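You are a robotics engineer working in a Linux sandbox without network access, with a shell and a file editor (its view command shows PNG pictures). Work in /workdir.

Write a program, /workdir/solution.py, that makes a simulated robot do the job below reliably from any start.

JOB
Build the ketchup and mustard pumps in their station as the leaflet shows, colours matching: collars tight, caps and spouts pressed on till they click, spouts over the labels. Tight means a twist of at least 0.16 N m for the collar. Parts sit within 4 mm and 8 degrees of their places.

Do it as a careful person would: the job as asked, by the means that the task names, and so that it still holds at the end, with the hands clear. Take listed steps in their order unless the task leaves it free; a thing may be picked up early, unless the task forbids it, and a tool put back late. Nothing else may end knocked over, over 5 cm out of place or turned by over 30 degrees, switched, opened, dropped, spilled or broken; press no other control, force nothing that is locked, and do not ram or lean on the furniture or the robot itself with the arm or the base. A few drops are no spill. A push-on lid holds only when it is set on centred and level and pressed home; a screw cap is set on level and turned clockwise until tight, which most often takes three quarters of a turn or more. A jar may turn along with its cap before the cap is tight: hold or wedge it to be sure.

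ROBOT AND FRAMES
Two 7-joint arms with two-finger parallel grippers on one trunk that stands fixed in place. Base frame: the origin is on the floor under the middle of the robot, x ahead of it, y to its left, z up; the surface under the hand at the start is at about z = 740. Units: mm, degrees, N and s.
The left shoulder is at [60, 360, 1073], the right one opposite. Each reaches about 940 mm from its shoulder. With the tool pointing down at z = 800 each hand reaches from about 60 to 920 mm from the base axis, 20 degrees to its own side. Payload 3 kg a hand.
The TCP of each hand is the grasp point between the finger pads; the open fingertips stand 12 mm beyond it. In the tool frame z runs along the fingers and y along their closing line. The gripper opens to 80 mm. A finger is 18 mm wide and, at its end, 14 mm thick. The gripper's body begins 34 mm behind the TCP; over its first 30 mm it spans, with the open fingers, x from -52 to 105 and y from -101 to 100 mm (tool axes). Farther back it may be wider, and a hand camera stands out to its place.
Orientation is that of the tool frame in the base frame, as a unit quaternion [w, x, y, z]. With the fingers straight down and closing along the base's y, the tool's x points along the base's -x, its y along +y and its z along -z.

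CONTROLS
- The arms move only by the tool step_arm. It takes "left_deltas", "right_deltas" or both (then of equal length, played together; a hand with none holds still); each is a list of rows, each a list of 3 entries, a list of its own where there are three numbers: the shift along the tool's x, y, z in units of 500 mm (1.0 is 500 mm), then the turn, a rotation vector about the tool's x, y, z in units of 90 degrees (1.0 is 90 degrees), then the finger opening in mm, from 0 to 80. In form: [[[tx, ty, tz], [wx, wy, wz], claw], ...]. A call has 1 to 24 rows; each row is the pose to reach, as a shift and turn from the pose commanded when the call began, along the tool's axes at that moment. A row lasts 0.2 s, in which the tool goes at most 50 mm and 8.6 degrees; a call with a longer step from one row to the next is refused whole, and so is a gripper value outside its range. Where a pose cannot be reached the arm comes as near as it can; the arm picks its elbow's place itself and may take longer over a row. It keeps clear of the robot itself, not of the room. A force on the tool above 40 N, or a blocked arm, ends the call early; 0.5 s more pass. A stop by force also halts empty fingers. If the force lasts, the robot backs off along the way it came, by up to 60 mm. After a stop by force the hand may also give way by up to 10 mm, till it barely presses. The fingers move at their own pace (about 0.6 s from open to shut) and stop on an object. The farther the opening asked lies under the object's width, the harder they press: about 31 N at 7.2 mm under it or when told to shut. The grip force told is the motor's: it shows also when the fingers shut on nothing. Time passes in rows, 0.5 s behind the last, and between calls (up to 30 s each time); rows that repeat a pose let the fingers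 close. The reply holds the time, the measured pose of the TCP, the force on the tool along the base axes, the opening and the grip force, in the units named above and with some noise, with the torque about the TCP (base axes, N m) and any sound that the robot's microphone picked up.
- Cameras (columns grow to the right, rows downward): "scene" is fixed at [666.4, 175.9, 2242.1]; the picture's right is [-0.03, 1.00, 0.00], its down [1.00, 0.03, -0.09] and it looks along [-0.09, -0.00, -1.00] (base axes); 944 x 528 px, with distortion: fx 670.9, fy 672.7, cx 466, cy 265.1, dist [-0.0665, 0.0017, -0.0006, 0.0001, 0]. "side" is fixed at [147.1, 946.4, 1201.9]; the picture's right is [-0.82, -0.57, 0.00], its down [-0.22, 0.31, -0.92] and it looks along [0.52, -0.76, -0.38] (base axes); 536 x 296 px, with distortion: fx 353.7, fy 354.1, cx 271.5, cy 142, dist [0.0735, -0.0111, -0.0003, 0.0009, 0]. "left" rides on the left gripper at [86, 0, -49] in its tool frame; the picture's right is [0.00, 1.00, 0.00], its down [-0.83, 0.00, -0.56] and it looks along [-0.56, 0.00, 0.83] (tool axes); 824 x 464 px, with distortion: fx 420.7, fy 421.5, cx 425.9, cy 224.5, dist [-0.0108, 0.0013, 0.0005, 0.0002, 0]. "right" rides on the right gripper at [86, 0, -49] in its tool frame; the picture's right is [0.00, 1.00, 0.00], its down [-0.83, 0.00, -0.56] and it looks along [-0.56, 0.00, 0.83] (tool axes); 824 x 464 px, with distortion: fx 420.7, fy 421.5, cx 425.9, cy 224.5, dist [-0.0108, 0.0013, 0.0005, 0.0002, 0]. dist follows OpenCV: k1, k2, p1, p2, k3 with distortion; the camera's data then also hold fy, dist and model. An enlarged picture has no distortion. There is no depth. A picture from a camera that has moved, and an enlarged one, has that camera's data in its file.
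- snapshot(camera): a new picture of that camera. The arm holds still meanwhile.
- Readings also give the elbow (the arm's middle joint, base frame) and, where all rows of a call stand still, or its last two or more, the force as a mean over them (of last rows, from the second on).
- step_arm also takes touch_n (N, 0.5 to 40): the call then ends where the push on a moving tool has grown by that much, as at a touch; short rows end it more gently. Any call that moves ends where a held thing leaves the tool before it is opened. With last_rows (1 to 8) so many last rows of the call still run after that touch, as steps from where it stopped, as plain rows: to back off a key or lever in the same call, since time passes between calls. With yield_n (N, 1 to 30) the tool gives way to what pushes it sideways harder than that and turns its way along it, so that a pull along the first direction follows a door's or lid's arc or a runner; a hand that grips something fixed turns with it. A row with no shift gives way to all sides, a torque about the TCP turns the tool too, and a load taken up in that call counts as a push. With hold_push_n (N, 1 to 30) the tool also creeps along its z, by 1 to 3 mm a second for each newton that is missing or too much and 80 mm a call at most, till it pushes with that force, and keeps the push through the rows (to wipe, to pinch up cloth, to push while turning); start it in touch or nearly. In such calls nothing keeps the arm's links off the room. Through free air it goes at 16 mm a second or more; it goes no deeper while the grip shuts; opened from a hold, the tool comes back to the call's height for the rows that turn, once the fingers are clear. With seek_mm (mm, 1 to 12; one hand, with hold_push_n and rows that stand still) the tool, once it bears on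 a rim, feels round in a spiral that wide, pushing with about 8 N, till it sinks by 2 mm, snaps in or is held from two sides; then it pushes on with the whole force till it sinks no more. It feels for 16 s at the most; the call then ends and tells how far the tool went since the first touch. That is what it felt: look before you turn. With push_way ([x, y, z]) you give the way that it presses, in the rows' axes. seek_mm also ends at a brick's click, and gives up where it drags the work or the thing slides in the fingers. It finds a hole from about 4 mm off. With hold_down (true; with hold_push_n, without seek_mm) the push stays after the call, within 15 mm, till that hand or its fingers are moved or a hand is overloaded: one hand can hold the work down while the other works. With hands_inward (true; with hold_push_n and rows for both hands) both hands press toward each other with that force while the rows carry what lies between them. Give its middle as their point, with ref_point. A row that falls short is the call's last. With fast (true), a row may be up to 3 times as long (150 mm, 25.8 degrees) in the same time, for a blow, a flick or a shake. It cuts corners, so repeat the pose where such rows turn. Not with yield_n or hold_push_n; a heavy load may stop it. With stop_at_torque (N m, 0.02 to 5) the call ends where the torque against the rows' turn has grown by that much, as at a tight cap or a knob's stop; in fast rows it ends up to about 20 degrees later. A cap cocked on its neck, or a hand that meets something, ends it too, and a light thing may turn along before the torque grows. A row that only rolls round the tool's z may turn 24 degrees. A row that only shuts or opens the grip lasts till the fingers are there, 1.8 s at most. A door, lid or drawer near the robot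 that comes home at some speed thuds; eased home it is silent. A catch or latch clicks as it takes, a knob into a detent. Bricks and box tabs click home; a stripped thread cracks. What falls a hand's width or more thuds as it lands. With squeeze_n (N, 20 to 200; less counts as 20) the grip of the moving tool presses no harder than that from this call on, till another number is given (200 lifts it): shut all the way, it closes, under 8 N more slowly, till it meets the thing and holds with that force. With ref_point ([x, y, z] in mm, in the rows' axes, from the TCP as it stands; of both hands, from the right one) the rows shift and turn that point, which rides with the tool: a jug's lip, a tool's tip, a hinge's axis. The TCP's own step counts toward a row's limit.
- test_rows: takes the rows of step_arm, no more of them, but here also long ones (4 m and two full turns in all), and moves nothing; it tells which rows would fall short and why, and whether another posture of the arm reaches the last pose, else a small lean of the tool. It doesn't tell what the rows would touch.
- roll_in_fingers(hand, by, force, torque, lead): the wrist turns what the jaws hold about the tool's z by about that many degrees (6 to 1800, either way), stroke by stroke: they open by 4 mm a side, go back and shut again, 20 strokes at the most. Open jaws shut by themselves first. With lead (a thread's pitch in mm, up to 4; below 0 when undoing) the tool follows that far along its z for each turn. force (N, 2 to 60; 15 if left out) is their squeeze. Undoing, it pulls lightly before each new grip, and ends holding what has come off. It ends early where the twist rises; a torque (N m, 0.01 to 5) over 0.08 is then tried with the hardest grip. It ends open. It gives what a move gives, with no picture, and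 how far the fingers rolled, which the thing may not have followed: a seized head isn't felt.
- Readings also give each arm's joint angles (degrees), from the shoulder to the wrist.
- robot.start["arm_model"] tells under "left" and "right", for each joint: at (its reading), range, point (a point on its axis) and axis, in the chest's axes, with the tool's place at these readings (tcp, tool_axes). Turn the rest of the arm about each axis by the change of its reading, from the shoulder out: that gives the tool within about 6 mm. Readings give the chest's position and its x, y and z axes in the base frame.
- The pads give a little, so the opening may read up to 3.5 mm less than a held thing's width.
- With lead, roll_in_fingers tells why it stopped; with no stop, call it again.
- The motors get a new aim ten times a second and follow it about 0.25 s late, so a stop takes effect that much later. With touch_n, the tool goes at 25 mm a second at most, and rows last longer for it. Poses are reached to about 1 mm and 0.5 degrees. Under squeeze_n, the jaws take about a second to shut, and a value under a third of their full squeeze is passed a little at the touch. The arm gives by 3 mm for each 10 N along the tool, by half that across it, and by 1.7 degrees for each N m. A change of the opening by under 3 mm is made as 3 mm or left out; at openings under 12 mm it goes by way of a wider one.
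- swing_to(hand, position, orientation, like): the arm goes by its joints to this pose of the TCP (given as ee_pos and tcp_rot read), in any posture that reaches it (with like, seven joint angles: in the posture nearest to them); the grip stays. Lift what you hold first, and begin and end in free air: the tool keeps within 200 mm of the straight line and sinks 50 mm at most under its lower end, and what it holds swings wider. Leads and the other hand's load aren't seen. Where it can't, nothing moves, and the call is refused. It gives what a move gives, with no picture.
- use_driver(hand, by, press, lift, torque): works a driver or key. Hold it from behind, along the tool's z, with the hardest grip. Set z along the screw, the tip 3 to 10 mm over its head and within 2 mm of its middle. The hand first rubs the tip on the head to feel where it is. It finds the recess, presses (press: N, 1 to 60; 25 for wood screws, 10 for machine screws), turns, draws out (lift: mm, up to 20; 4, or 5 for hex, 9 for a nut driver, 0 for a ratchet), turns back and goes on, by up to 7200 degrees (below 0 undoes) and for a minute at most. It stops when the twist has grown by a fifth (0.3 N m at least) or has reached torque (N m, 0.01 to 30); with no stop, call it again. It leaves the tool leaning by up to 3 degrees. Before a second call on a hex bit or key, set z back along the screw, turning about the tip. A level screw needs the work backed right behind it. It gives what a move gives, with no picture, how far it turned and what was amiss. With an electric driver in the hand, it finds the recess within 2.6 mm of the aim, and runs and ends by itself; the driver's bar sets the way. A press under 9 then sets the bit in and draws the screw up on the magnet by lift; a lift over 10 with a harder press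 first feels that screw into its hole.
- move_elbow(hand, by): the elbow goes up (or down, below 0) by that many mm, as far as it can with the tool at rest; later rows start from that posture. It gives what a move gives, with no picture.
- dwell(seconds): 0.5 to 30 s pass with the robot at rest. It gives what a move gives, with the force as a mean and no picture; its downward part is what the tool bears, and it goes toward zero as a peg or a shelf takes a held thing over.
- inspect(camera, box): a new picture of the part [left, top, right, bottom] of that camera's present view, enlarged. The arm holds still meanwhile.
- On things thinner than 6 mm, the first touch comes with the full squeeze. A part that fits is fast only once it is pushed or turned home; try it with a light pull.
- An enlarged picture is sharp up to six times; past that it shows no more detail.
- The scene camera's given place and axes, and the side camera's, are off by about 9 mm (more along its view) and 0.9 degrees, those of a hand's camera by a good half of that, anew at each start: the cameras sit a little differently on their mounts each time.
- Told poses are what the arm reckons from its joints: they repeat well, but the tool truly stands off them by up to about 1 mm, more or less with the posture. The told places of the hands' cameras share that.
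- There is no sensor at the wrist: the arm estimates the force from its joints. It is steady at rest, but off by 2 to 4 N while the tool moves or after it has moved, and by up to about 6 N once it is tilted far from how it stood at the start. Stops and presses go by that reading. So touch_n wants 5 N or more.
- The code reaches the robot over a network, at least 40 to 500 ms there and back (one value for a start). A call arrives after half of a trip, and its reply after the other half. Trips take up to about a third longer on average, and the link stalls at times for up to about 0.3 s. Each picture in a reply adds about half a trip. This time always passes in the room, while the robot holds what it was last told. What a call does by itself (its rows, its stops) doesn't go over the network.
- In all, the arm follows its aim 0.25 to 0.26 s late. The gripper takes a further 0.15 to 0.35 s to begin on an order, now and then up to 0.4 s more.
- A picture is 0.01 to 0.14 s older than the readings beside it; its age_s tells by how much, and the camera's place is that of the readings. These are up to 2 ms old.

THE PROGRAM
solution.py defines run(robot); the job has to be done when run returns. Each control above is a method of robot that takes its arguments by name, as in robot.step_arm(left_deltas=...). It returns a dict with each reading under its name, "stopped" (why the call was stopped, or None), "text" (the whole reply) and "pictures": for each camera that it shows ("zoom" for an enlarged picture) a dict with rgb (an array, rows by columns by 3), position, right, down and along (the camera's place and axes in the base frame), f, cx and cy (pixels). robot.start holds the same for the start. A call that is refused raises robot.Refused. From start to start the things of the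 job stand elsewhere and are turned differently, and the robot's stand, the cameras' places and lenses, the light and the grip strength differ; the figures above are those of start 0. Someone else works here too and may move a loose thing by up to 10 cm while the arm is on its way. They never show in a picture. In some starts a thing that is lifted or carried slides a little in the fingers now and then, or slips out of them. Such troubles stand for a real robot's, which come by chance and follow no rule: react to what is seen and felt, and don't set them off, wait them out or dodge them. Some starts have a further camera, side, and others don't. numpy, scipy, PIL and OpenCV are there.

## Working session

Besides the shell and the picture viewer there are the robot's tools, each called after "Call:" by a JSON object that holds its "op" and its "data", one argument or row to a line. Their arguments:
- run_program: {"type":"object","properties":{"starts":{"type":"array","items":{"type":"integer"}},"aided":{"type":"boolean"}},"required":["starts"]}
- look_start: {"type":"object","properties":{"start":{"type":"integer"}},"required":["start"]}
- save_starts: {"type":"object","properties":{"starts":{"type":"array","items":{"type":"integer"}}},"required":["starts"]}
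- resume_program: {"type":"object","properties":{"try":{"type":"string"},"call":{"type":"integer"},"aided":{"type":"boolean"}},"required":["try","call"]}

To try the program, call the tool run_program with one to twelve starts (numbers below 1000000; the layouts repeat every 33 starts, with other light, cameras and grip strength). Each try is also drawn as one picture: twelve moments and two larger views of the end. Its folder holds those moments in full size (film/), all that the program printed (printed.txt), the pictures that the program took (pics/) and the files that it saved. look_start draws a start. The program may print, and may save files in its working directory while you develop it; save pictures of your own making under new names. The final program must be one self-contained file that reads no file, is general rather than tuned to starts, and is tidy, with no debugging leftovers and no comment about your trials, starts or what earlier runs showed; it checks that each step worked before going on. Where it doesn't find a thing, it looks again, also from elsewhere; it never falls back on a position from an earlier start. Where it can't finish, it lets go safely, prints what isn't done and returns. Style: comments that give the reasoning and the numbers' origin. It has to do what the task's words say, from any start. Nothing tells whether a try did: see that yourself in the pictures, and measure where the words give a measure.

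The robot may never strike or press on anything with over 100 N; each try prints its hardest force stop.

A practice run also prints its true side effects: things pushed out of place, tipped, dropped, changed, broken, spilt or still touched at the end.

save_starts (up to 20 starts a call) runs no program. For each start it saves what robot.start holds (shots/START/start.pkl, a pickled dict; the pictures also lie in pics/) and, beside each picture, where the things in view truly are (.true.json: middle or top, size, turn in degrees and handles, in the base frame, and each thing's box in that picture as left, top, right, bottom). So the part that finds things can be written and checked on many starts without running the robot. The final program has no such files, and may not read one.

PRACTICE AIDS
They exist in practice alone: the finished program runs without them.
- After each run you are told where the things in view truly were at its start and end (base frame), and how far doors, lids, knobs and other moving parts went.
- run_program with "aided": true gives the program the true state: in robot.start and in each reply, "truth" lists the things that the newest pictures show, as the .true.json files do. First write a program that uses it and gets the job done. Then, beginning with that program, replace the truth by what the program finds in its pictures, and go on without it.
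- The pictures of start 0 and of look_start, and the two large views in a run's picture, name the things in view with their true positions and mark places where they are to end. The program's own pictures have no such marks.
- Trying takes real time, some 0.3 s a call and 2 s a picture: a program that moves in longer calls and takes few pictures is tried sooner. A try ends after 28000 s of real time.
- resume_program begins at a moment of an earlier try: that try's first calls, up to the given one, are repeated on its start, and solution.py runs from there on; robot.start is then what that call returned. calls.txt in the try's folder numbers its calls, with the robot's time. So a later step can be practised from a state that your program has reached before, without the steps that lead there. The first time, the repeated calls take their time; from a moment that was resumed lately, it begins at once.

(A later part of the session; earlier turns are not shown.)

```bash
cd /workdir && cat src/i_arm.py src/j_cell.py src/j_steps.py
```

```text
# ----------------------------------------------------------------------------------------------
# An arm: its readings, its moves, and the room that it needs.
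# ----------------------------------------------------------------------------------------------

# Swings begin and end with the TCP this high. They may sink by 50 mm, a held part hangs up to 95 mm
# lower, and a finished pump stands 180 mm above the table.
CRUISE = TABLE + 300
# A hand comes in along its fingers from this far: on a thing at rest, and on one in the other hand.
NEAR, FAR = 55, 130
# The fingers open this much wider than a part to take it, and to let it go.
TAKING, LETTING = 9, 7
# The force reading is up to 4 N off in motion; the station slides at about 14 N from the side.
TOUCH = 8
HAND_SKIN = HAND.skin(7)


class Setback(Exception):
    """Something went wrong that a new look and a new try may mend."""


class Refusal(Setback):
    """The robot didn't make a move."""


@lru_cache(None)
def finger_skin(opening):
    return fingers(opening).skin(3.5)


def clearance(solid, T, opening, thinnings=(14, 1)):
    """The room between the solid and a hand at T, up to 6 mm. The hand's body is known 2 mm less well than its fingers."""
    for thinning in thinnings:
        room = min(solid.distances(apply(T, finger_skin(opening)[::thinning]), 6).min(),
                   solid.distances(apply(T, HAND_SKIN[::thinning]), 8).min() - 2)
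        if room < -2:
            break
    return room


class Arm:
    def __init__(self, cell, side):
        self.cell, self.side, self.chain = cell, side, Chain(cell.robot.start, side)
        self.outward = 1 if side == "left" else -1
        self.rest = leaning([340, 400 * self.outward, CRUISE + 80], 0, 0)
        self.camera, self.offsets, self.opening = CAMERA, np.zeros(7), 80

    def reading(self, name):
        return np.array(self.cell.reading[f"{self.side}_{name}"])

    @property
    def told(self):
        return pose(Rotation.from_quat(np.roll(self.reading("tcp_rot"), -1)).as_matrix(), self.reading("ee_pos"))

    @property
    def tool(self):
        return self.chain.drift(self.posture, self.offsets) @ self.told

    @property
    def posture(self):
        return np.radians(self.reading("joint angles"))

    @property
    def gap(self):
        return float(self.reading("finger_gap"))

    @property
    def load(self):
        return next((part for part in self.cell.parts if part.holder is self), None)

    @property
    def other(self):
        return next(arm for arm in self.cell.arms if arm is not self)

    def hand(self):
        return (HAND + fingers(self.gap)).at(self.tool)

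    def solid(self):
        """The hand and the arm from the elbow on as a pipe."""
        spine = self.chain.spine(self.posture)
        return self.hand() + Solid(*pipe(spine[[0, 3]], 65), *pipe(spine[3:], 65), *pipe(apply(self.tool, [-290 * Z, -150 * Z]), 55))

    def has_room(self, q, solid, margin):
        """Whether hand, load, wrist and elbow keep that far from the solid in this posture."""
        skin = [HAND_SKIN[::5], finger_skin(self.opening)[::5]] + ([apply(self.load.place, self.load.kind.skin)] if self.load else [])
        # The links are 60 mm thick round their joints.
        return (solid.distances(apply(self.chain.forward(q)[0], np.vstack(skin)), margin).min() >= margin
                and solid.distances(self.chain.spine(q), margin + 60).min() >= margin + 60)

    def postures(self, T, solid):
        """A few different postures for T. The robot finds no way out of some with the wrist bent backward."""
        options = self.chain.postures(T)
        options = options[np.argsort(self.chain.strain(options) + 1.5 * (options[:, 5] < np.radians(12)))]
        chosen = []
        for q in options[:40]:
            if len(chosen) < 3 and all(np.abs(q - p).max() > 0.3 for p in chosen) and solid.distances(self.chain.spine(q), 80).min() >= 80:
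                chosen.append(q)
        return chosen

    def reach(self, ways, solid):
        """For ways of poses that start alike: a posture from which the arm can follow them all, and the one
        at the end of the first way; None if there is none."""
        for q in self.postures(ways[0][0], solid) if self.chain.overreach(np.concatenate(ways)).max() < 0 else []:
            followed = []
            for way in ways:
                poses = [T for A, B in zip(way, way[1:]) for T in between(A, B, 60, 20)]
                followed.append(self.chain.follow(q, poses))
                if len(followed[-1]) < len(poses):
                    break
            else:
                return q, followed[0][-1]
        return None

    def call(self, control, **arguments):
        """Calls a control and keeps its readings; a lost load or a bump is a setback."""
        try:
            reply = self.cell.reading = getattr(self.cell.robot, control)(**arguments)
        except self.cell.robot.Refused as refusal:
            raise Refusal(f"the robot refused a move: {refusal}") from refusal
        stopped = reply["stopped"] or ""
        self.cell.sounds += " ".join(re.findall(r"heard:.*", reply["text"]))
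        log(self.side, control, self.tool[:3, 3], "F", self.reading("force"), "M", self.reading("ft_torque") * 100, "gap", self.gap, stopped, *re.findall(r"(?m)^(?!left_|right_|chest|time|stopped|left joints|right joints).+", reply["text"]))
        for arm in self.cell.arms:
            # A held thing reads up to 3.5 mm under its width.
            part = arm.load
            if part and (arm.gap < part.width - 5 or arm is self and "left the tool" in stopped):
                part.lose()
                raise Setback(f"the {part} slipped out of the {arm.side} hand")
        if "limit" in stopped or "block" in stopped:
            raise Setback(f"the {self.side} arm met something")
        return stopped

    def play(self, poses, openings=None, **options):
        """Goes through the poses, a row each. Gives the reason if it was stopped on the way."""
        openings, stopped = openings or [self.opening] * len(poses), ""
        self.opening = openings[-1]
        for k in range(0, len(poses), 24):
            steps = [inverse(self.tool) @ T for T in poses[k:k + 24]]
            rows = [[(D[:3, 3] / 500).tolist(), (rotation_vector(D) / (np.pi / 2)).tolist(), float(opening)]
                    for D, opening in zip(steps, openings[k:])]
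            stopped = stopped or self.call("step_arm", **{f"{self.side}_deltas": rows}, **options)
        return stopped

    def rows_through(self, *way):
        """Poses on straight lines through these, well within a row's limits."""
        return [T for A, B in zip([self.tool, *way], way) for T in between(A, B, 40, 7.5)]

    def move(self, *way):
        """Rows count from the commanded pose, which a press leaves deeper than the tool: a second call makes up for that."""
        self.play(self.rows_through(*way))
        if apart(self.tool, way[-1])[0] > 6:
            self.play(self.rows_through(way[-1]))
        if apart(self.tool, way[-1])[0] > 15:
            raise Setback(f"the {self.side} arm fell short")

    def feel_way(self, T):
        """Goes towards T till it touches something. A stop is tried once more, as the force reading wavers."""
        for _ in range(2):
            start = self.tool
            stopped = self.play(self.rows_through(T), touch_n=TOUCH)
            if not stopped or min(apart(self.tool, T)[0], apart(self.tool, start)[0]) < 1.5 or np.linalg.norm(self.reading("force")) > TOUCH:
                break

    def set_fingers(self, opening):
        self.play([self.tool], [opening])

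    def press(self, newtons, **options):
        """Pushes straight down with this force for two seconds."""
        self.play([self.tool] * 10, hold_push_n=newtons, push_way=(-self.tool[2, :3]).tolist(), **options)

    def let_go(self, distance=NEAR):
        """Opens the fingers if they are shut, and draws them back."""
        if self.opening == 0:
            self.set_fingers(min(80, self.gap + LETTING + 1.5))
        self.move(back(self.tool, distance))

    def way_out(self, *way):
        """The way, continued straight up past the pumps and on to the height for swings. There it is drawn in if the
        arm would stretch: the wrist lies 210 mm behind the TCP, and is at ease within 700 mm of the shoulder."""
        inward = (self.chain.points[0] - back(way[-1], 210)[:3, 3]) * [1, 1, 0]
        pull = max(0, np.linalg.norm(inward) - 700) * unit(inward)
        return [*way, raised(way[-1], CRUISE - 70), shift(pull) @ raised(way[-1], CRUISE)]

    def rise(self):
        if self.tool[2, 3] < CRUISE - 30:
            self.move(*self.way_out(self.tool)[1:])

    def descend(self, T):
        self.move(raised(T, CRUISE - 70), T)

    def park(self):
        if apart(self.tool, self.rest)[0] > 30:
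            self.swing(self.rest, beside_other=True)

    def swing(self, T, like=None, beside_other=False):
        """Through free air to T. The other arm makes room unless it is meant to be near."""
        self.rise()
        line = np.linspace(self.tool[:3, 3], T[:3, 3], 8)
        if not beside_other and self.other.solid().distances(np.vstack([line, line + 200 * Z]), 260).min() < 260:
            self.other.park()
        solid = self.cell.solid(self.load) + self.other.solid()
        ends = ([] if like is None else [like]) + self.postures(T, solid)
        # The robot's joints take the straight way, if that is clear of the robot itself. Where that way isn't
        # clear of the room, or is refused, a stop higher up or nearer the arm's own side may help.
        for stop in None, up(T, CRUISE + 90 - T[2, 3]), leaning([480, 250 * self.outward, CRUISE + 100], 0, 0), self.rest:
            stops = [[]] if stop is None else [[q] for q in self.postures(stop, solid)[:2]]
            for route in ([*first, end] for end in ends for first in stops):
                path = np.vstack([np.linspace(a, b, 12)[1:-1] for a, b in zip([self.posture, *route], route)])
                if all(self.has_room(q, solid, 15) for q in path):
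                    with suppress(Refusal):
                        for aim, q in zip([stop, T][-len(route):], route):
                            self.call("swing_to", hand=self.side, position=aim[:3, 3].tolist(), like=np.degrees(q).tolist(),
                                      orientation=np.roll(Rotation.from_matrix(aim[:3, :3]).as_quat(), 1).tolist())
                        return
        raise Setback(f"the {self.side} arm finds no way")

    def look(self):
        """A picture of this hand's camera, once the arm is at rest: it follows its aim late."""
        self.call("dwell", seconds=0.5)
        picture = self.cell.robot.snapshot(camera=self.side)["pictures"][self.side]
        return View(picture, self, fingers(self.gap).at(self.tool) + self.other.solid())
# ----------------------------------------------------------------------------------------------
# The work cell: what is where, and the looks that find it out.
# ----------------------------------------------------------------------------------------------

# Tool poses for the left arm's survey (x, y, z, azimuth, lean, roll); the right arm's are their mirror images.
# The first three show the leaflet, whose print serves the calibration. The others were chosen so that each
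# spot of the table is seen from several sides, past the racks and the station.
SURVEY = [(690, 60, 1100, 0, -45, -45), (690, 60, 1100, 0, -30, 0), (690, 60, 1100, 0, -45, 45),
          (650, 110, 1050, 90, 0, 0), (450, 150, 1050, 0, 0, 0), (450, 350, 1050, 0, -15, 0), (450, 440, 1130, 0, 0, 0),
          (590, 440, 1050, -45, 0, 0), (660, 150, 1050, -90, -15, 0), (800, 440, 1090, -135, 0, 0),
          (800, 440, 1050, -180, 15, 0), (800, 150, 1130, -180, 15, 0), (660, 150, 1130, -180, 30, 0)]
# No hand gets down to the table farther ahead than this.
FARTHEST = 965


def aimed(place, azimuth, lean):
    """The leaning tool pose, at the height for swings, whose camera looks at the place."""
    camera = leaning((0, 0, CRUISE), azimuth, lean) @ CAMERA
    seen = camera[:3, 3] + camera[:3, 2] * (place[2] - camera[2, 3]) / camera[2, 2]
    return leaning(place - seen + CRUISE * Z, azimuth, lean)


class Part:
    def __init__(self, kind, shade):
        self.kind, self.shade, self.built = kind, shade, False
        # The place is the pose in the holder's tool frame, or in the base frame; None while the part is missing.
        self.place, self.holder, self.width, self.last_seen = None, None, 0, None
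        # What went wrong so far: tool poses, places where the part wasn't to be had, and mishaps in its present hold.
        self.failures, self.letdowns, self.fumbles = [], [], 0

    def __str__(self):
        return f"{self.shade} {self.kind.name}"

    @property
    def pose(self):
        return self.place if self.holder is None else self.holder.tool @ self.place

    @pose.setter
    def pose(self, T):
        self.place = T if self.holder is None else inverse(self.holder.tool) @ T

    @property
    def middle(self):
        return apply(self.pose, self.kind.middle)

    def letdowns_here(self):
        return sum(np.linalg.norm(place - self.middle) < 8 for place in self.letdowns)

    def lose(self):
        self.place, self.holder, self.built, self.fumbles, self.last_seen = None, None, False, 0, self.middle


class Cell:
    def __init__(self, robot):
        self.robot, self.reading, self.sounds = robot, robot.start, ""
        self.arms = [Arm(self, side) for side in ("left", "right")]
        self.parts = [Part(kind, colour) for kind in (BODY, SPOUT, PLUNGER, COLLAR, CAP) for colour in COLOURS]
        self.parts += [Part(kind, "steel") for kind in [SPRING] * 2 + [BALL] * 4]
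        self.room, self.station, self.station_in_doubt = Solid(box((0, 2000), (-2000, 2000), (0, TABLE))), None, False
        self.tour_offsets = cycle([(0, 25, 0), (-50, -30, 0), (30, 60, 30)])
        # The corners of the part of the table that the hands reach.
        self.low = self.high = None

    def part(self, kind, colour):
        return next(part for part in self.parts if part.kind is kind and part.shade == colour)

    def solid(self, *without):
        """All that is known, but for the given parts."""
        solid = self.room if self.station is None else self.room + STATION.at(self.station)
        return sum((part.kind.solid.at(part.pose, part.shade) for part in self.parts if part.pose is not None and part not in without), solid)

    def move_built(self, motion, pump=None):
        """Moves what is built in at that pump's place, or else the station with all in it."""
        for part in self.parts:
            if part.built and (pump is None or np.linalg.norm(part.pose[:2, 3] - pump[:2]) < 60):
                part.pose = motion @ part.pose
        if pump is None:
            self.station = motion @ self.station

    def views_from(self, arm, poses):
        views = []
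        for T in poses:
            with suppress(Setback):
                arm.swing(T)
                views.append(arm.look())
        return views

    def tour(self):
        """Views of the whole table; each tour takes them from slightly other places."""
        offset = next(self.tour_offsets)
        return [view for arm in self.arms for view in self.views_from(
            arm, [leaning(np.add([x, arm.outward * y, z], offset), arm.outward * azimuth, lean) @ turn(Z, arm.outward * roll)
                  for x, y, z, azimuth, lean, roll in SURVEY])]

    def survey(self, views):
        """Calibrates with the views of a tour, and finds all things in them."""
        calibrate(self.arms, views)
        self.low, self.high, self.room = find_furniture(views, (350, -850), (1250, 900))
        self.high[0] = min(self.high[0], FARTHEST)
        self.station = find_station(views, self.low, self.high)
        if self.station is not None:
            self.identify(views, self.low, self.high)

    def identify(self, views, low, high):
        """Seeks the missing parts between these corners. Large kinds come first: they hide the small ones."""
        grid = Grid((*(low - 40), TABLE + 2), (*high, TABLE + (180 if any(part.built for part in self.parts) else 140)), 4)
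        for kinds in [BODY], [SPOUT, PLUNGER, COLLAR, CAP], [SPRING], [BALL]:
            for shade in *COLOURS, "steel":
                missing = [part for part in self.parts if part.pose is None and part.kind in kinds and part.shade == shade]
                if missing:
                    finds = (find_balls(len(missing), views, low, high, self.solid()) if BALL in kinds else
                             find_parts([part.kind for part in missing], shade, views, grid, self.solid()))
                    for kind, T, share in finds:
                        # A round part is spun till its x is level: so is then a grasp of azimuth 0 or 90.
                        T = T @ turn(Z, heading(T[2]) + 90) if kind.round else T
                        next(part for part in missing if part.kind is kind and part.pose is None).pose = rested(kind, T, 8)
                        log("found", shade, kind.name, T[:3, 3], T[:3, 2] * 100, round(share, 2), truth(kind, T))

    def doubt(self, part):
        """Takes a part off the map. A place that disappoints again and again holds something else."""
        part.letdowns.append(part.middle)
        if part.letdowns_here() == 4:
            self.room += part.kind.solid.at(part.pose)
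        part.lose()

    def confirm(self, part, view):
        """Checks in a close view that a part is still there, and corrects its place. One view can't tell the
        distance, least of all to a spring's blurred outline; what counts is the place between the fingers."""
        kind, known, doubt = part.kind, self.solid(part), 0.15 if part.kind is SPRING else 0.7
        if kind is BALL:
            T, share = fit_ball(part.middle, [view], known, 5)
            T = shift((T[:3, 3] + part.middle) / 2)
        else:
            T, share = fit(kind, part.shade, part.pose, [view], leeway((doubt, 2, doubt), 2 * doubt, view.tool), (6, 3, 2), known)
        log("confirm", part, T[:3, 3], round(share, 2), "moved", (apply(T, kind.middle) - part.middle) @ view.tool[:3, :3], truth(kind, T, view.tool))
        if share > (0.35 if part.shade == "steel" else 0.6):
            part.pose = T
        # If other views have found the part here again, they are right.
        elif not part.letdowns_here():
            self.doubt(part)
            raise Setback(f"the {part} isn't where it was")

    def measure_pump(self, colour, view):
        """Refits a pump's plate, which is level and at a known height."""
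        body = self.part(BODY, colour)
        T, share = fit(BODY, colour, body.pose, [view], leeway((10, 10, 0.4), (0.1, 0.1, 5)), (10, 6, 3, 2), self.solid(body))
        log("pump", colour, T[:3, 3], round(share, 2), "moved", T[:3, 3] - body.pose[:3, 3], round(apart(T, body.pose)[1], 1), truth(BODY, T))
        if share < 0.6:
            self.station_in_doubt = True
            raise Setback(f"the {colour} pump isn't where it was")
        # A pump has some play in its well; beyond that it is the station that has moved.
        self.move_built(T @ inverse(body.pose), None if max(apart(T, body.pose)) > 2 else body.pose[:3, 3])

    def views_round(self, place):
        """Views of a place from all sides that the nearest empty hand can get to."""
        arm = min(self.arms, key=lambda arm: (arm.load is not None, -arm.outward * place[1]))
        poses = []
        for azimuth in np.arange(75, -226, -60) * arm.outward:
            options = [aimed([*place[:2], TABLE], azimuth, lean) for lean in (0, 15, 30, 45, -15)]
            poses += [T for T in options if arm.postures(T, self.solid())][:1]
        return self.views_from(arm, poses)

    def surroundings(self, place, reach):
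        """Views round a place and then of the whole table, each with the corners of what they show."""
        if place is not None:
            place = np.clip(place[:2], self.low, self.high)
            yield self.views_round(place), np.maximum(place - reach, self.low), np.minimum(place + reach, self.high)
        yield self.tour(), self.low, self.high

    def search(self, part):
        """Looks for a missing part, first round the place where it was last."""
        place, part.last_seen = part.last_seen, None
        for views, low, high in self.surroundings(place, 200):
            self.identify(views, low, high)
            if part.pose is not None:
                break

    def search_station(self):
        for views, low, high in self.surroundings(self.station[:3, 3], 280):
            T = find_station(views, low, high)
            if T is not None:
                # The labels may not show in these views, and nobody turns the station round.
                T = min(T, T @ turn(Z, 180), key=lambda T: apart(T, self.station)[1])
                log("station", T[:3, 3], "moved", apart(T, self.station))
                self.move_built(T @ inverse(self.station))
                self.station_in_doubt = False
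                return
        raise Setback("the station is nowhere to be seen")
# ----------------------------------------------------------------------------------------------
# The leaflet's steps.
# ----------------------------------------------------------------------------------------------

# A part waits this far above its entry, and the hand this far back from there, while it looks at the pump.
HOVER, STAND_OFF = 20, 40
# The plunger's rod ends this high above the plate.
ROD_TOP = 67


class Step:
    """A kind's place on one pump. Heights are those of the part's origin above the plate's top.

    entry: where it would strike if it were off centre; release: where the hand lets go; seat: where it ends.
    """

    def __init__(self, colour, name, kind, axis, entry, release, seat):
        self.colour, self.name, self.kind, self.axis = colour, f"{colour} pump's {name}", kind, axis
        self.entry, self.release, self.seat = entry, release, seat
        # The part in work, whether it went missing right over its place, and how fast it sits.
        self.part, self.dropped, self.turned, self.clicked = None, False, 0, False

    def frame(self, cell, height):
        """The part's pose on its way in, at that height."""
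        body = cell.part(BODY, self.colour)
        return (body.pose if body.built else cell.station @ shift(WELLS[self.colour], 0, 5)) @ self.axis @ shift(0, 0, height)

    def settle(self, cell):
        self.part.holder, self.part.place, self.part.built = None, self.frame(cell, self.seat), True


def leaflet_steps():
    # The fingertips reach up to 8 mm past a ball's middle; a spring is guided once 30 mm of it are in the barrel.
    steps = [("body", BODY, AXIS, 85, 0, 0),
             ("barrel ball", BALL, BARREL, NECK + 10, NECK + 10, -77),
             ("spring", SPRING, BARREL, NECK + 35, NECK + 5, -43),
             ("plunger", PLUNGER, BARREL, NECK, -8, -8),
             ("collar", COLLAR, BARREL, ROD_TOP, 16, 12),
             ("cap", CAP, BARREL, ROD_TOP, 55, 55),
             ("outlet ball", BALL, OUTLET, NECK + 10, NECK + 10, 7),
             ("spout", SPOUT, OUTLET, NECK, 3.5, 3.5)]
    return [Step(colour, *step) for step in steps for colour in COLOURS]
```

```bash
cd /workdir && cat src/k_planning.py
```

```text
# ----------------------------------------------------------------------------------------------
# Planning: by which hand and grasp a part is taken, handed over and put in.
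# Costs have no unit: 1 is a clear drawback, such as a lean of 55 degrees.
# ----------------------------------------------------------------------------------------------

HAND_OVER_COST = 6


class Plan(SimpleNamespace):
    """The outcome of a search."""


def cheapest(trials):
    """Best-first search. A trial is a first cost and a generator, which yields a further cost after each of
    its ever dearer checks (infinite if that fails), and last its plan. Each check passed earns a head start,
    so that the search doesn't weigh all that is nearly as good."""
    heap = [(cost, k, cost, trial) for k, (cost, trial) in enumerate(trials) if cost < np.inf]
    heapq.heapify(heap)
    while heap:
        rank, k, cost, trial = heapq.heappop(heap)
        outcome = next(trial)
        if isinstance(outcome, Plan):
            outcome.cost = cost
            return outcome
        if outcome < np.inf:
            heapq.heappush(heap, (rank + outcome - 0.06, k, cost + outcome, trial))
    return None


def crowding(solid, poses, opening, least=0.8):
    """The cost of a hand's poses that come within 5 mm of the solid; infinite under the least room."""
    room = 5
    for T in poses:
        room = min(room, clearance(solid, T, opening))
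        if room < least:
            return np.inf
    return 2 * (1 - room / 5) ** 2


def lean_of(T):
    return np.degrees(np.arccos(np.clip(-T[..., 2, 2], -1, 1)))


def awkwardness(arm, T, failures):
    """The costs of tool poses that lean, turn the camera from the robot, lie far over or have failed before."""
    cost = (lean_of(T) / 55) ** 2 + 0.05 * (1 + T[..., 0, 0]) + np.maximum(0, 50 - arm.outward * T[..., 1, 3]) / 400
    for failed in failures:
        cost = cost + 2 * (np.abs(T - failed) / [0.6, 0.6, 0.6, 30] < 1).all((-1, -2))
    return np.where(arm.chain.overreach(T) < 0, cost, np.inf)


def reaching(arm, ways, solid):
    """The cost of the posture for these ways, and the posture at the first way's end."""
    postures = arm.reach(ways, solid)
    return (np.inf, None) if postures is None else (max(0, arm.chain.strain(postures[0]) - 0.8) / 2, postures[1])


class Grasp:
    """A tool pose in a part's frame. On a round part, the grasps of a family differ only by their azimuth."""

    def __init__(self, kind, tool, width, cost=0.0, family=None):
        self.kind, self.tool, self.width, self.cost, self.family = kind, tool, width, cost, family or self

    @cached_property
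    def fit_cost(self):
        """Whether the hand comes in and shuts without touching the part elsewhere."""
        if self.family is not self:
            return self.family.fit_cost
        if clearance(self.kind.solid, self.tool, self.width + 3) < 0.3:
            return np.inf
        return crowding(self.kind.solid, (back(self.tool, mm) for mm in (0, 15, 35)), self.width + TAKING) / 2


def grasp_across(kind, grip, azimuth, lean, height, x, z):
    """The grasp across a round place that has its axis' point of that height at (x, z) on the pads."""
    frame, width, low, high = grip
    tool = leaning((0, 0, height), azimuth, lean) @ shift(-x, 0, -z)
    # The pads span 8 mm to either side, and from 7 mm behind the TCP to 10 mm beyond it. A long line of
    # contact through their middle holds best, and near the part's middle.
    x, _, z = apply(inverse(tool), np.arange(low, high + 0.1)[:, None] * Z).T
    touching = np.sum((np.abs(x) <= 8) & (z >= -7) & (z <= 10))
    lever = np.linalg.norm(apply(frame, height * Z) - kind.middle)
    return Grasp(kind, frame @ tool, width, max(0, 1 - touching / 15) + np.hypot(x, z / 2).min() / 12 + lever / 150)


@lru_cache(None)
def grasps(kind):
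    """An even choice of the kind's grasps, and their tool poses as one array."""
    found = []
    for grip in kind.grips:
        frame, _, low, high = grip
        turns = [frame @ turn(Z, azimuth) @ inverse(frame) for azimuth in range(15, 360, 15)]
        for height in np.linspace(low + 2.5, high - 2.5, int(np.sqrt(high - low - 4))):
            for lean in range(-60, 61, 6) if kind is BALL else range(-180, 180, 15):
                for x, z in (0, 0), (0, 4), (0, 7.5), (-5.5, 7.5), (5.5, 7.5):
                    first = grasp_across(kind, grip, 0, lean, height, x, z)
                    found += [first] + [Grasp(kind, T @ first.tool, first.width, first.cost, first if kind.round else None) for T in turns]
    return found, np.array([grasp.tool for grasp in found])


def way_in(T):
    """Poses on the way to a grasp and away from it with the part."""
    return [*(back(T, mm) for mm in (15, 35, NEAR)), *(up(P, mm) for mm in (25, 55, 90, 130) for P in (T, back(T, NEAR)))]


def roomiest_grasps(cell, part):
    """Grasps between those of the even choice that leave the hand the most room."""
    def shortage(numbers, grip, arm):
        grasp = grasp_across(kind, grip, *numbers)
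        T, opening = part.pose @ grasp.tool, grasp.width + TAKING
        room = min(clearance(solid, P, opening, (3,)) for P in (T, back(T, 30), up(T, 40)))
        fingertips = solid.distances(apply(T, finger_skin(opening))).min()
        return (max(0, 1 - fingertips) + max(0, 1 - clearance(kind.solid, grasp.tool, opening, (3,))) - room
                + max(0, arm.chain.overreach(T) + 6) / 2)

    kind, solid, found = part.kind, cell.solid(part), []
    for arm, grip in product(cell.arms, kind.grips):
        bounds = [(-180, 180), (-180, 180), (grip[2] + 2.5, grip[3] - 2.499), (-6, 6), (0, 8)]
        best = differential_evolution(shortage, bounds, args=(grip, arm), popsize=12, maxiter=50, tol=0, polish=False, seed=len(part.letdowns))
        found += [grasp_across(kind, grip, *numbers) for numbers in best.population]
    return found, np.array([grasp.tool for grasp in found])


def picking(cell, part, onward_costs=lambda arm, grasp: cycle([0]), tight=True):
    """The hand and grasp for a part where it lies."""
    def trial(arm, grasp, T, least, onward):
        opening = grasp.width + TAKING
        # The ground's height is well known: it is enough to miss it.
        yield np.inf if clearance(solid, T, opening) < least else crowding(solid, [up(T, 4)], opening, least) + grasp.fit_cost
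        yield next(onward)
        yield crowding(solid, way_in(T), opening, least)
        cost, posture = reaching(arm, ways := [arm.way_out(T, back(T, NEAR)), arm.way_out(T)], solid)
        yield cost
        yield next(onward)
        yield Plan(arm=arm, grasp=grasp, gate=ways[0][-1], posture=posture, least=least)

    def trials(choice, tools, least):
        # Most grasps fail plainly, with the hand from below or a fingertip in the table.
        tools = part.pose @ tools
        tips = tools[:, 2, 3] + 12 * tools[:, 2, 2] - 9 * np.abs(tools[:, 2, 0]) - 23 * np.abs(tools[:, 2, 1])
        possible = np.flatnonzero((lean_of(tools) < 80) & (tips > TABLE + least))
        for arm in cell.arms:
            for k, cost in zip(possible, awkwardness(arm, tools[possible], part.failures)):
                if cost < np.inf:
                    onward = onward_costs(arm, choice[k])
                    yield cost + choice[k].cost + next(onward), trial(arm, choice[k], tools[k], least, onward)

    solid = cell.solid(part)
    plan = cheapest(trials(*grasps(part.kind), 0.8))
    # In a tight corner the 2 mm that clearance() keeps round the hand's body are given up: it comes in by touch.
    return cheapest(trials(*roomiest_grasps(cell, part), -2)) if plan is None and tight else plan


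class Planner:
    """Plans how a step's part gets from a hand into its place, with the things as they stand now."""

    def __init__(self, cell, step):
        self.cell, self.part, self.step, self.kind = cell, step.part, step, step.kind
        self.solid, self.goal = cell.solid(step.part), step.frame(cell, step.release)
        self.placings = {}

    def upright(self, tool):
        """The grasp as it counts for putting the part in: a spring goes in with the longer end down."""
        return turn(X, 180) @ tool if self.kind is SPRING and tool[2, 3] < 0 else tool

    def choices(self, grasp):
        """The tool poses, in the frame of the part's place, that come to the same for the part."""
        tools = [self.upright(grasp.tool)]
        if self.kind is BALL:
            tools = [leaning((0, 0, 0), 0, lean) @ shift(-inverse(grasp.tool)[:3, 3]) for lean in (0, -15, 15, -30, 30)]
        return np.concatenate([pose(spin(Z, np.radians(range(0, 360, 15) if self.kind.round else [0]))) @ tool for tool in tools])

    def least_placing_cost(self, grasp):
        # Held by its tube, a spout would tip between the pads when it is pressed on.
        if self.kind is SPOUT and grasp.width != SPOUT.grips[0][1]:
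            return HAND_OVER_COST
        return 0 if self.kind is BALL else min((lean_of(self.upright(grasp.tool)) / 55) ** 2, HAND_OVER_COST)

    def placing(self, arm, grasp):
        """How this hand can put the part in, if it can: the tool's pose in the place's frame, and the way there."""
        def trial(tool):
            T, opening, fall = self.goal @ tool, grasp.width + LETTING, self.step.entry + HOVER - self.step.release
            yield crowding(self.solid, [T], opening)
            yield crowding(self.solid, [*(up(T, mm) for mm in np.arange(15, fall + 30, 20)), *(back(T, mm) for mm in (15, 40, 80))], opening)
            ways = [arm.way_out(T, up(T, fall), back(up(T, fall), STAND_OFF)), arm.way_out(T, back(T, NEAR))]
            cost, posture = reaching(arm, ways, self.solid)
            yield cost
            yield Plan(tool=tool, gate=ways[0][-1], posture=posture)

        if (arm, grasp.family) not in self.placings:
            tools = self.choices(grasp)
            # A hand from below would have to reach through the station.
            costs = np.where(self.least_placing_cost(grasp) < 3.3, awkwardness(arm, self.goal @ tools, self.part.failures), np.inf)
            self.placings[arm, grasp.family] = cheapest(zip(costs, map(trial, tools)))
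        return self.placings[arm, grasp.family]

    def onward_costs(self, arm, grasp):
        """What it takes to put the part in from this grasp: a low estimate, and then two ever dearer corrections."""
        yield self.least_placing_cost(grasp)
        placing = self.placing(arm, grasp)
        yield min(placing.cost if placing else np.inf, HAND_OVER_COST) - self.least_placing_cost(grasp)
        yield 0 if placing or self.meeting(arm, grasp) else HAND_OVER_COST

    @cached_property
    def placeable(self):
        """The grasps with which the hand has room at the part's place."""
        @lru_cache(None)
        def has_room(family):
            return any(clearance(self.solid, self.goal @ tool, family.width + LETTING) > 0.8 for tool in self.choices(family)[::2]) and family.fit_cost < np.inf

        return [grasp for grasp in grasps(self.kind)[0] if self.least_placing_cost(grasp) < 1 and has_room(grasp.family)]

    def meeting(self, giver, held):
        """A grasp with which the other hand can take the part over and put it in, and where it does so."""
        def trial(grasp):
            yield crowding(hand, (back(grasp.tool, mm) for mm in (0, 15, 35, 70)), grasp.width + TAKING)
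            yield grasp.fit_cost
            yield crowding((HAND + fingers(grasp.width)).at(grasp.tool), (back(held.tool, mm) for mm in (15, 35, 70)), held.width + LETTING)
            placing = self.placing(giver.other, grasp)
            yield placing.cost if placing else np.inf
            place = self.meeting_place(giver, held, grasp)
            yield 0 if place else np.inf
            yield Plan(**vars(place), grasp=grasp)

        hand = (HAND + fingers(held.width) + fingers(held.width + LETTING)).at(held.tool)
        # The wrists are too thick to meet at less than 70 degrees.
        return cheapest((grasp.cost, trial(grasp)) for grasp in self.placeable if grasp.tool[:3, 2] @ held.tool[:3, 2] < 0.34)

    def meeting_place(self, giver, held, grasp):
        """A pose of the part in which both hands come from their own sides, and from above or behind."""
        def trial(T):
            given, taken = T @ held.tool, T @ grasp.tool
            yield crowding(self.solid, [up(given, -30), up(taken, -30)], 80)
            cost, giving = reaching(giver, [[given, given], [given, back(given, FAR)]], self.solid)
            yield cost
            cost, taking = reaching(giver.other, [[taken, back(taken, FAR)]], self.solid)
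            yield cost
            yield Plan(pose=T, giving=giving, taking=taking)

        across = unit(grasp.tool[:3, 2] - held.tool[:3, 2]) * giver.outward
        ahead = unit(grasp.tool[:3, 2] + held.tool[:3, 2] + 0.01 * held.tool[:3, 0])
        frame = pose(Rotation.from_matrix(np.array([np.cross(across, ahead), across, ahead]).T).as_matrix(), held.tool[:3, 3])
        return cheapest((abs(pitch - 150) / 100 + abs(yaw) / 60 + abs(roll) / 60,
                         trial(shift(620, 0, CRUISE) @ turn(Z, yaw) @ turn(X, roll) @ turn(Y, pitch) @ inverse(frame)))
                        for pitch, yaw, roll in product((90, 120, 150, 180), (0, -30, 30), (0, -25, 25)))


def setting_down(cell, part):
    """An upright tool pose in which the held part rests on the table, clear of all else; best on the other arm's side."""
    def trial(T):
        # The part may topple or roll when it is let go.
        room = things.distances(apply(T, skin) * [1, 1, 0] + (TABLE + 4) * Z, 60).min()
        yield 8 * (1 - room / 60) ** 2 if room > 5 else np.inf
        yield crowding(solid, [up(T, mm) for mm in (6, 40, 80)], part.width + LETTING)
        cost, posture = reaching(arm, ways := [arm.way_out(T)], solid)
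        yield cost
        yield Plan(tool=T, gate=ways[0][-1], posture=posture)

    arm, solid, skin = part.holder, cell.solid(part), apply(part.place, part.kind.skin)
    things, height = solid.only(solid.high[:, 2] > TABLE), TABLE + max(skin[:, 2].max(), 12)
    return cheapest((np.hypot(x - 570, y + 50 * arm.outward) / 200 + abs(azimuth) / 500, trial(leaning((x, y, height), azimuth, 0)))
                    for x, y, azimuth in product(np.arange(cell.low[0] + 90, 850, 30), range(-330, 331, 30), range(-135, 181, 45)))
```

```bash
cd /workdir && cat src/l_handling.py src/m_screwing.py src/n_job.py
```

```text
# ----------------------------------------------------------------------------------------------
# Taking a part, handing it over and putting it in.
# ----------------------------------------------------------------------------------------------

# Push fits take up to 30 N; the force stop is at 40 N.
PRESS = 30


def measure_held(part, view):
    """Refits a part that may have slid or turned between the pads, with the holder's view and the other hand's.
    A spring's outline is too blurred for that."""
    if part.shade != "steel":
        own = part.holder.look()
        T, share = fit(part.kind, part.shade, part.pose, [view, own], leeway((3, 0.5, 3), (2, 10, 4), own.tool), (10, 6, 3, 2))
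        log("held", part, round(share, 2), "change", (apply(T, part.kind.middle) - part.middle) @ own.tool[:3, :3], np.degrees(rotation_vector(T @ inverse(part.pose))) @ own.tool[:3, :3], "before", truth(part.kind, part.pose, own.tool), "after", truth(part.kind, T, own.tool))
        if share > 0.45:
            part.pose = T


def take(arm, part, grasp, least=0.8):
    """Comes in on the part, looking at it on the way, and shuts the fingers on it."""
    cell, arm.opening = arm.cell, grasp.width + TAKING
    arm.descend(back(part.pose @ grasp.tool, NEAR))
    if part.holder:
        measure_held(part, arm.look())
    elif part.built:
        cell.measure_pump(part.shade, arm.look())
    else:
        cell.confirm(part, arm.look())
    T = part.pose @ grasp.tool
    if crowding(cell.solid(part) + arm.other.solid(), [T, *way_in(T)[:2]], arm.opening, least - 2) == np.inf:
        raise Setback(f"the {part} lies otherwise than it seemed from afar")
    arm.feel_way(T)
    if apart(arm.tool, T)[0] < 3:
        arm.set_fingers(0)
    if arm.opening or not -3.5 < arm.gap - grasp.width < 2:
        part.failures.append(T)
        part.fumbles += 1
        if part.holder is None:
            cell.doubt(part)
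        raise Setback(f"the {arm.side} hand got no hold of the {part}")
    # The pads have centred the part; along them it is where it was.
    offset = (inverse(arm.tool) @ T)[:3, 3] * [1, 0, 1]
    part.holder, part.place, part.width = arm, shift(offset) @ inverse(grasp.tool), grasp.width
    part.built, part.fumbles = False, 0


def pick(cell, part, plan):
    if plan is None:
        cell.doubt(part)
        raise Setback(f"no hand gets at the {part}")
    log("PICK", part, plan.arm.side, "cost", round(plan.cost, 1), "lean", round(lean_of(part.pose @ plan.grasp.tool)), "rel", round(lean_of(plan.grasp.tool)), plan.grasp.tool[:3, 3], plan.grasp.width, plan.least)
    plan.arm.swing(plan.gate, plan.posture)
    take(plan.arm, part, plan.grasp, plan.least)


def fetch(cell, step):
    pick(cell, step.part, picking(cell, step.part, Planner(cell, step).onward_costs))
    step.dropped = False


def hand_over(part, plan):
    giver, taker = part.holder, part.holder.other
    log("HANDOVER", part, "rel", round(lean_of(plan.grasp.tool)), plan.grasp.tool[:3, 3])
    taker.park()
    giver.swing(plan.pose @ inverse(part.place), plan.giving)
    taker.swing(back(part.pose @ plan.grasp.tool, FAR), plan.taking, beside_other=True)
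    take(taker, part, plan.grasp)
    giver.let_go(FAR)
    giver.park()


def set_down(cell, part):
    """Lays a held part on a free patch of the table that both hands reach, and finds out how it lies there."""
    arm, plan = part.holder, setting_down(cell, part)
    if plan is None:
        raise Setback(f"there is no room to lay the {part} down")
    log("SETDOWN", part, plan.tool[:3, 3], round(plan.cost, 1))
    arm.swing(plan.gate, plan.posture)
    arm.descend(up(plan.tool, 25))
    arm.feel_way(up(plan.tool, -5))
    part.lose()
    arm.let_go()
    cell.search(part)


def carry_over(cell, step, placing):
    """Brings the held part over its place, and measures the pump on the way."""
    def at(height):
        return step.frame(cell, height) @ placing.tool

    part, arm = step.part, step.part.holder
    # The part looks the same in the pose that the plan has chosen for it.
    part.place = inverse(placing.tool)
    arm.swing(placing.gate, placing.posture)
    arm.descend(back(at(step.entry + HOVER), STAND_OFF))
    if part.kind is not BODY:
        cell.measure_pump(step.colour, arm.look())
        log("carried", part, truth(part.kind, part.pose, arm.tool))
    # The part may have slid down in the fingers: the last 10 mm go by touch.
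    arm.move(at(step.entry + HOVER), at(step.entry + 10))


def insert(cell, step):
    """Lowers the held part by touch, presses it home if it is a push fit, and lets it go."""
    def excess():
        return part.pose[2, 3] - step.frame(cell, step.release)[2, 3]

    part, arm, cell.sounds = step.part, step.part.holder, ""
    # A part that the hand takes all the way to its seat is to be felt there.
    beyond = 8 * (step.release == step.seat)
    arm.feel_way(step.frame(cell, step.release - beyond) @ inverse(part.place))
    log("excess", round(excess(), 1))
    if excess() > 3:
        arm.press(10, seek_mm=4 + 2 * part.fumbles)
        log("excess after seek", round(excess(), 1))
    # A part that has slid in the fingers is deeper than it seems; well past its entry it is guided anyway.
    if excess() > np.clip(step.entry - step.release - 4, 3, 10) or beyond and excess() < -5.5:
        part.failures.append(step.frame(cell, step.release) @ inverse(part.place))
        part.fumbles += 1
        cell.station_in_doubt = part.kind is BODY
        raise Setback(f"the {part} didn't go in")
    step.settle(cell)
    if part.kind in (CAP, SPOUT):
        arm.press(PRESS)
        step.clicked = "snap" in cell.sounds or "click" in cell.sounds
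    arm.let_go()
    log("PLACED", part, cell.sounds)
    check_seat(cell, step, arm)


def check_seat(cell, step, arm):
    """A body has to show level in its well; a ball has to thud into the barrel, or glint in the outlet.
    The other parts have been felt to go in."""
    part, there = step.part, True
    if part.kind is BODY:
        try:
            cell.measure_pump(step.colour, arm.look())
        except Setback:
            there = False
    elif part.kind is BALL:
        there = "thud" in cell.sounds if step.axis is BARREL else sum(glints([arm.look()], part.middle, Solid())) > 0.5
    else:
        log("seen", arm.look() and "", truth(part.kind, part.pose))
    log("there", there)
    if not there:
        part.lose()
        raise Setback(f"the {part} doesn't show in its place")


def choose_part(cell, step):
    """A part in the hand comes first, then one that has just been lost, then one that has given the least trouble.
    Of equal parts, each pump gets those on its own side."""
    def rank(part):
        aside = np.inf if part.pose is None else part.pose[1, 3] * (-1 if step.colour == "red" else 1)
        return part.holder is None, part.last_seen is None, part.pose is None, len(part.letdowns), aside

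    return min((part for part in cell.parts if part.kind is step.kind and part.shade in (step.colour, "steel") and not part.built), key=rank)


def recover(cell, step):
    """Finds the step's part again. What went missing right over its place, and is nowhere else, has dropped in."""
    part = step.part
    if part.last_seen is not None and np.linalg.norm(part.last_seen[:2] - step.frame(cell, 0)[:2, 3]) < 40:
        step.dropped = part.kind is not BODY
    cell.search(part)
    if part.pose is None and step.dropped:
        step.settle(cell)
    elif part.pose is None:
        raise Setback(f"the {part} is nowhere to be seen")


def put_in(cell, step):
    """Gets a part for the step, from wherever it is now, into its place."""
    while step.part is None or not step.part.built:
        part = step.part = step.part if step.dropped else choose_part(cell, step)
        if part.pose is None:
            recover(cell, step)
        elif part.holder is None:
            fetch(cell, step)
        else:
            planner, held = Planner(cell, step), Grasp(part.kind, inverse(part.place), part.width)
            if part.fumbles < 2 and (placing := planner.placing(part.holder, held)):
                carry_over(cell, step, placing)
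                insert(cell, step)
            elif part.fumbles < 2 and (meeting := planner.meeting(part.holder, held)):
                hand_over(part, meeting)
            else:
                set_down(cell, part)
                raise Setback(f"the {part} has to be taken anew")


def press_home(cell, step):
    """Presses a cap or a spout once more that hasn't clicked."""
    if not step.clicked:
        fetch(cell, step)
        insert(cell, step)
    if not step.clicked:
        raise Setback(f"the {step.part} didn't click")
# ----------------------------------------------------------------------------------------------
# Screwing a collar down. The plunger's rod would meet the palm of an upright hand, so the hand
# leans and goes round the rod on a cone, stroke by stroke.
# ----------------------------------------------------------------------------------------------

# The thread takes the collar down by 3 mm a turn, from its seat to this height above the plate: that makes 960 degrees,
# and up to a turn more passes before it catches.
PITCH, TIGHT, THREAD = 3, 4, 960
# Well above both the 0.16 N m that are asked for and the reading's scatter of 0.2 N m, and under the
# 1 N m at which the pads slip.
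TORQUE = 0.5


def plan_strokes(cell, step):
    """The hand, its grasp at the start of a stroke, and the stroke's length in degrees."""
    solid, tight, opening = cell.solid(step.part), step.frame(cell, TIGHT), COLLAR.grips[0][1] + LETTING

    @lru_cache(None)
    def cost_at(family, azimuth):
        return crowding(solid, [tight @ turn(Z, azimuth) @ family.tool], opening)

    def trial(arm, family, first, length):
        azimuths = range(first, first - length - 1, -10)
        yield max(cost_at(family, azimuth % 360) for azimuth in azimuths)
        arc = [tight @ turn(Z, azimuth) @ family.tool for azimuth in azimuths]
        yield crowding(solid, [back(T, mm) for T in (arc[0], arc[-1]) for mm in (15, 40, 80)], opening)
        cost, posture = reaching(arm, ways := [arm.way_out(arc[0], back(arc[0], NEAR)), arc], solid)
        yield cost + awkwardness(arm, np.array(arc), step.part.failures).max() / 2
        yield Plan(arm=arm, tool=turn(Z, first) @ family.tool, length=length, gate=ways[0][-1], posture=posture)

    families = [grasp for grasp in grasps(COLLAR)[0] if grasp.family is grasp and 25 < lean_of(grasp.tool) < 65 and grasp.fit_cost < np.inf]
    return cheapest((family.cost + 120 / length + (lean_of(family.tool) / 55) ** 2 / 2, trial(arm, family, first, length))
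                    for arm, family, first, length in product(cell.arms, families, range(0, 360, 10), (120, 100, 80, 60, 40)))


def screw_down(cell, step):
    """Turns the collar clockwise till two strokes in a row end at the torque."""
    def at(degrees):
        return step.frame(cell, max(TIGHT, step.seat + 1 - PITCH * (step.turned + degrees) / 360)) @ turn(Z, -degrees) @ plan.tool

    def arc(first, last, per_row):
        return [at(degrees) for degrees in np.linspace(first, last, min(int(abs(last - first) / per_row) + 2, 23))[1:]]

    plan = plan_strokes(cell, step)
    if plan is None:
        raise Setback("no hand can go round the collar")
    log("SCREW", plan.arm.side, plan.length, "lean", round(lean_of(plan.tool)), plan.tool[:3, 3], round(plan.cost, 1))
    arm, width, stops = plan.arm, COLLAR.grips[0][1], 0
    arm.swing(plan.gate, plan.posture)
    arm.opening = width + LETTING
    arm.descend(back(at(0), NEAR))
    cell.measure_pump(step.colour, arm.look())
    # Should the strokes go wrong, the next plan will keep away from these.
    step.part.failures.append(at(0))
    arm.feel_way(at(0))
    if apart(arm.tool, at(0))[0] > 3:
        raise Setback("the hand doesn't get round the collar")
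    arm.set_fingers(0)
    while True:
        if abs(arm.gap - width + 1) > 3:
            raise Setback("the fingers got no hold of the collar")
        start = arm.tool
        # A stop takes a quarter of a second: near the thread's end the hand turns slowly, or the station would turn along.
        stopped = arm.play(arc(0, plan.length, 7.5 if step.turned + plan.length < 0.85 * THREAD else 3), stop_at_torque=TORQUE)
        done = apart(start, arm.tool)[1]
        stops = (stops + 1 if done < 25 else 1) if stopped else 0
        step.turned += done
        log("turned", round(done), round(step.turned), stops)
        if stops == 2 or step.turned > 2 * THREAD:
            break
        way = [arm.tool, *arc(done, 0, 7.5)]
        arm.play(way + way[-1:], [width + LETTING] * len(way) + [0])
    if not 0.6 * THREAD < step.turned <= 2 * THREAD:
        step.turned %= 2 * THREAD
        raise Setback("the collar doesn't run down its thread")
    step.part.pose = step.frame(cell, TIGHT)
    arm.let_go()
    log("SCREWED", arm.look() and "", truth(COLLAR, step.part.pose))
# ----------------------------------------------------------------------------------------------
# The job.
# ----------------------------------------------------------------------------------------------

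TRIES = 10


def withdraw(cell):
    """After a setback both hands get clear of the work; one that holds a part keeps it."""
    for arm in cell.arms:
        room = (cell.solid() + arm.other.hand()).distances(arm.tool[None, :3, 3], 50)[0]
        if arm.load is None and (arm.opening == 0 or room < 50):
            with suppress(Setback):
                arm.let_go(80)
    for arm in cell.arms:
        with suppress(Setback):
            arm.rise()


def hemmed_in(cell):
    """The parts that no hand will get at with ease when their turn comes, as the pumps grow in the way."""
    places, found = [part.place for part in cell.parts], []
    for step in leaflet_steps():
        step.part = choose_part(cell, step)
        if step.kind is not BODY and step.part.pose is not None and picking(cell, step.part, tight=False) is None:
            found.append(step.part)
        step.settle(cell)
    for part, place in zip(cell.parts, places):
        part.place, part.built = place, False
    return found


def clear_away(cell, step, hemmed):
    """Lays the hemmed-in parts on free patches, as soon as they can be got at."""
    for part in cell.parts:
        if part is step.part or part.built:
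            continue
        if part in hemmed and part.pose is not None and (plan := picking(cell, part)):
            hemmed.remove(part)
            pick(cell, part, plan)
        if part.holder:
            set_down(cell, part)
        elif part.last_seen is not None:
            cell.search(part)


def carry_out(cell, step, hemmed):
    """Does a step, taking it up again after each setback. Tells whether it is done."""
    for _ in range(TRIES):
        try:
            if cell.station_in_doubt:
                cell.search_station()
            clear_away(cell, step, hemmed)
            put_in(cell, step)
            if step.kind is COLLAR:
                screw_down(cell, step)
            elif step.kind in (CAP, SPOUT):
                press_home(cell, step)
            return True
        except Setback as setback:
            print(f"{step.name}: {setback}")
            withdraw(cell)
    return False


def run(robot):
    cell, steps = Cell(robot), leaflet_steps()
    # What three tours don't show is sought again when its turn comes.
    for _ in range(3):
        if cell.station is None or any(part.pose is None for part in cell.parts):
            cell.survey(cell.tour())
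    if cell.station is not None:
        hemmed = hemmed_in(cell)
        while steps and carry_out(cell, steps[0], hemmed):
            steps.pop(0)
    for arm in cell.arms:
        with suppress(Setback):
            if arm.load:
                set_down(cell, arm.load)
        with suppress(Setback):
            arm.park()
    print("Not done: " + ", ".join(step.name for step in steps) if steps else "Both pumps are built.")
```

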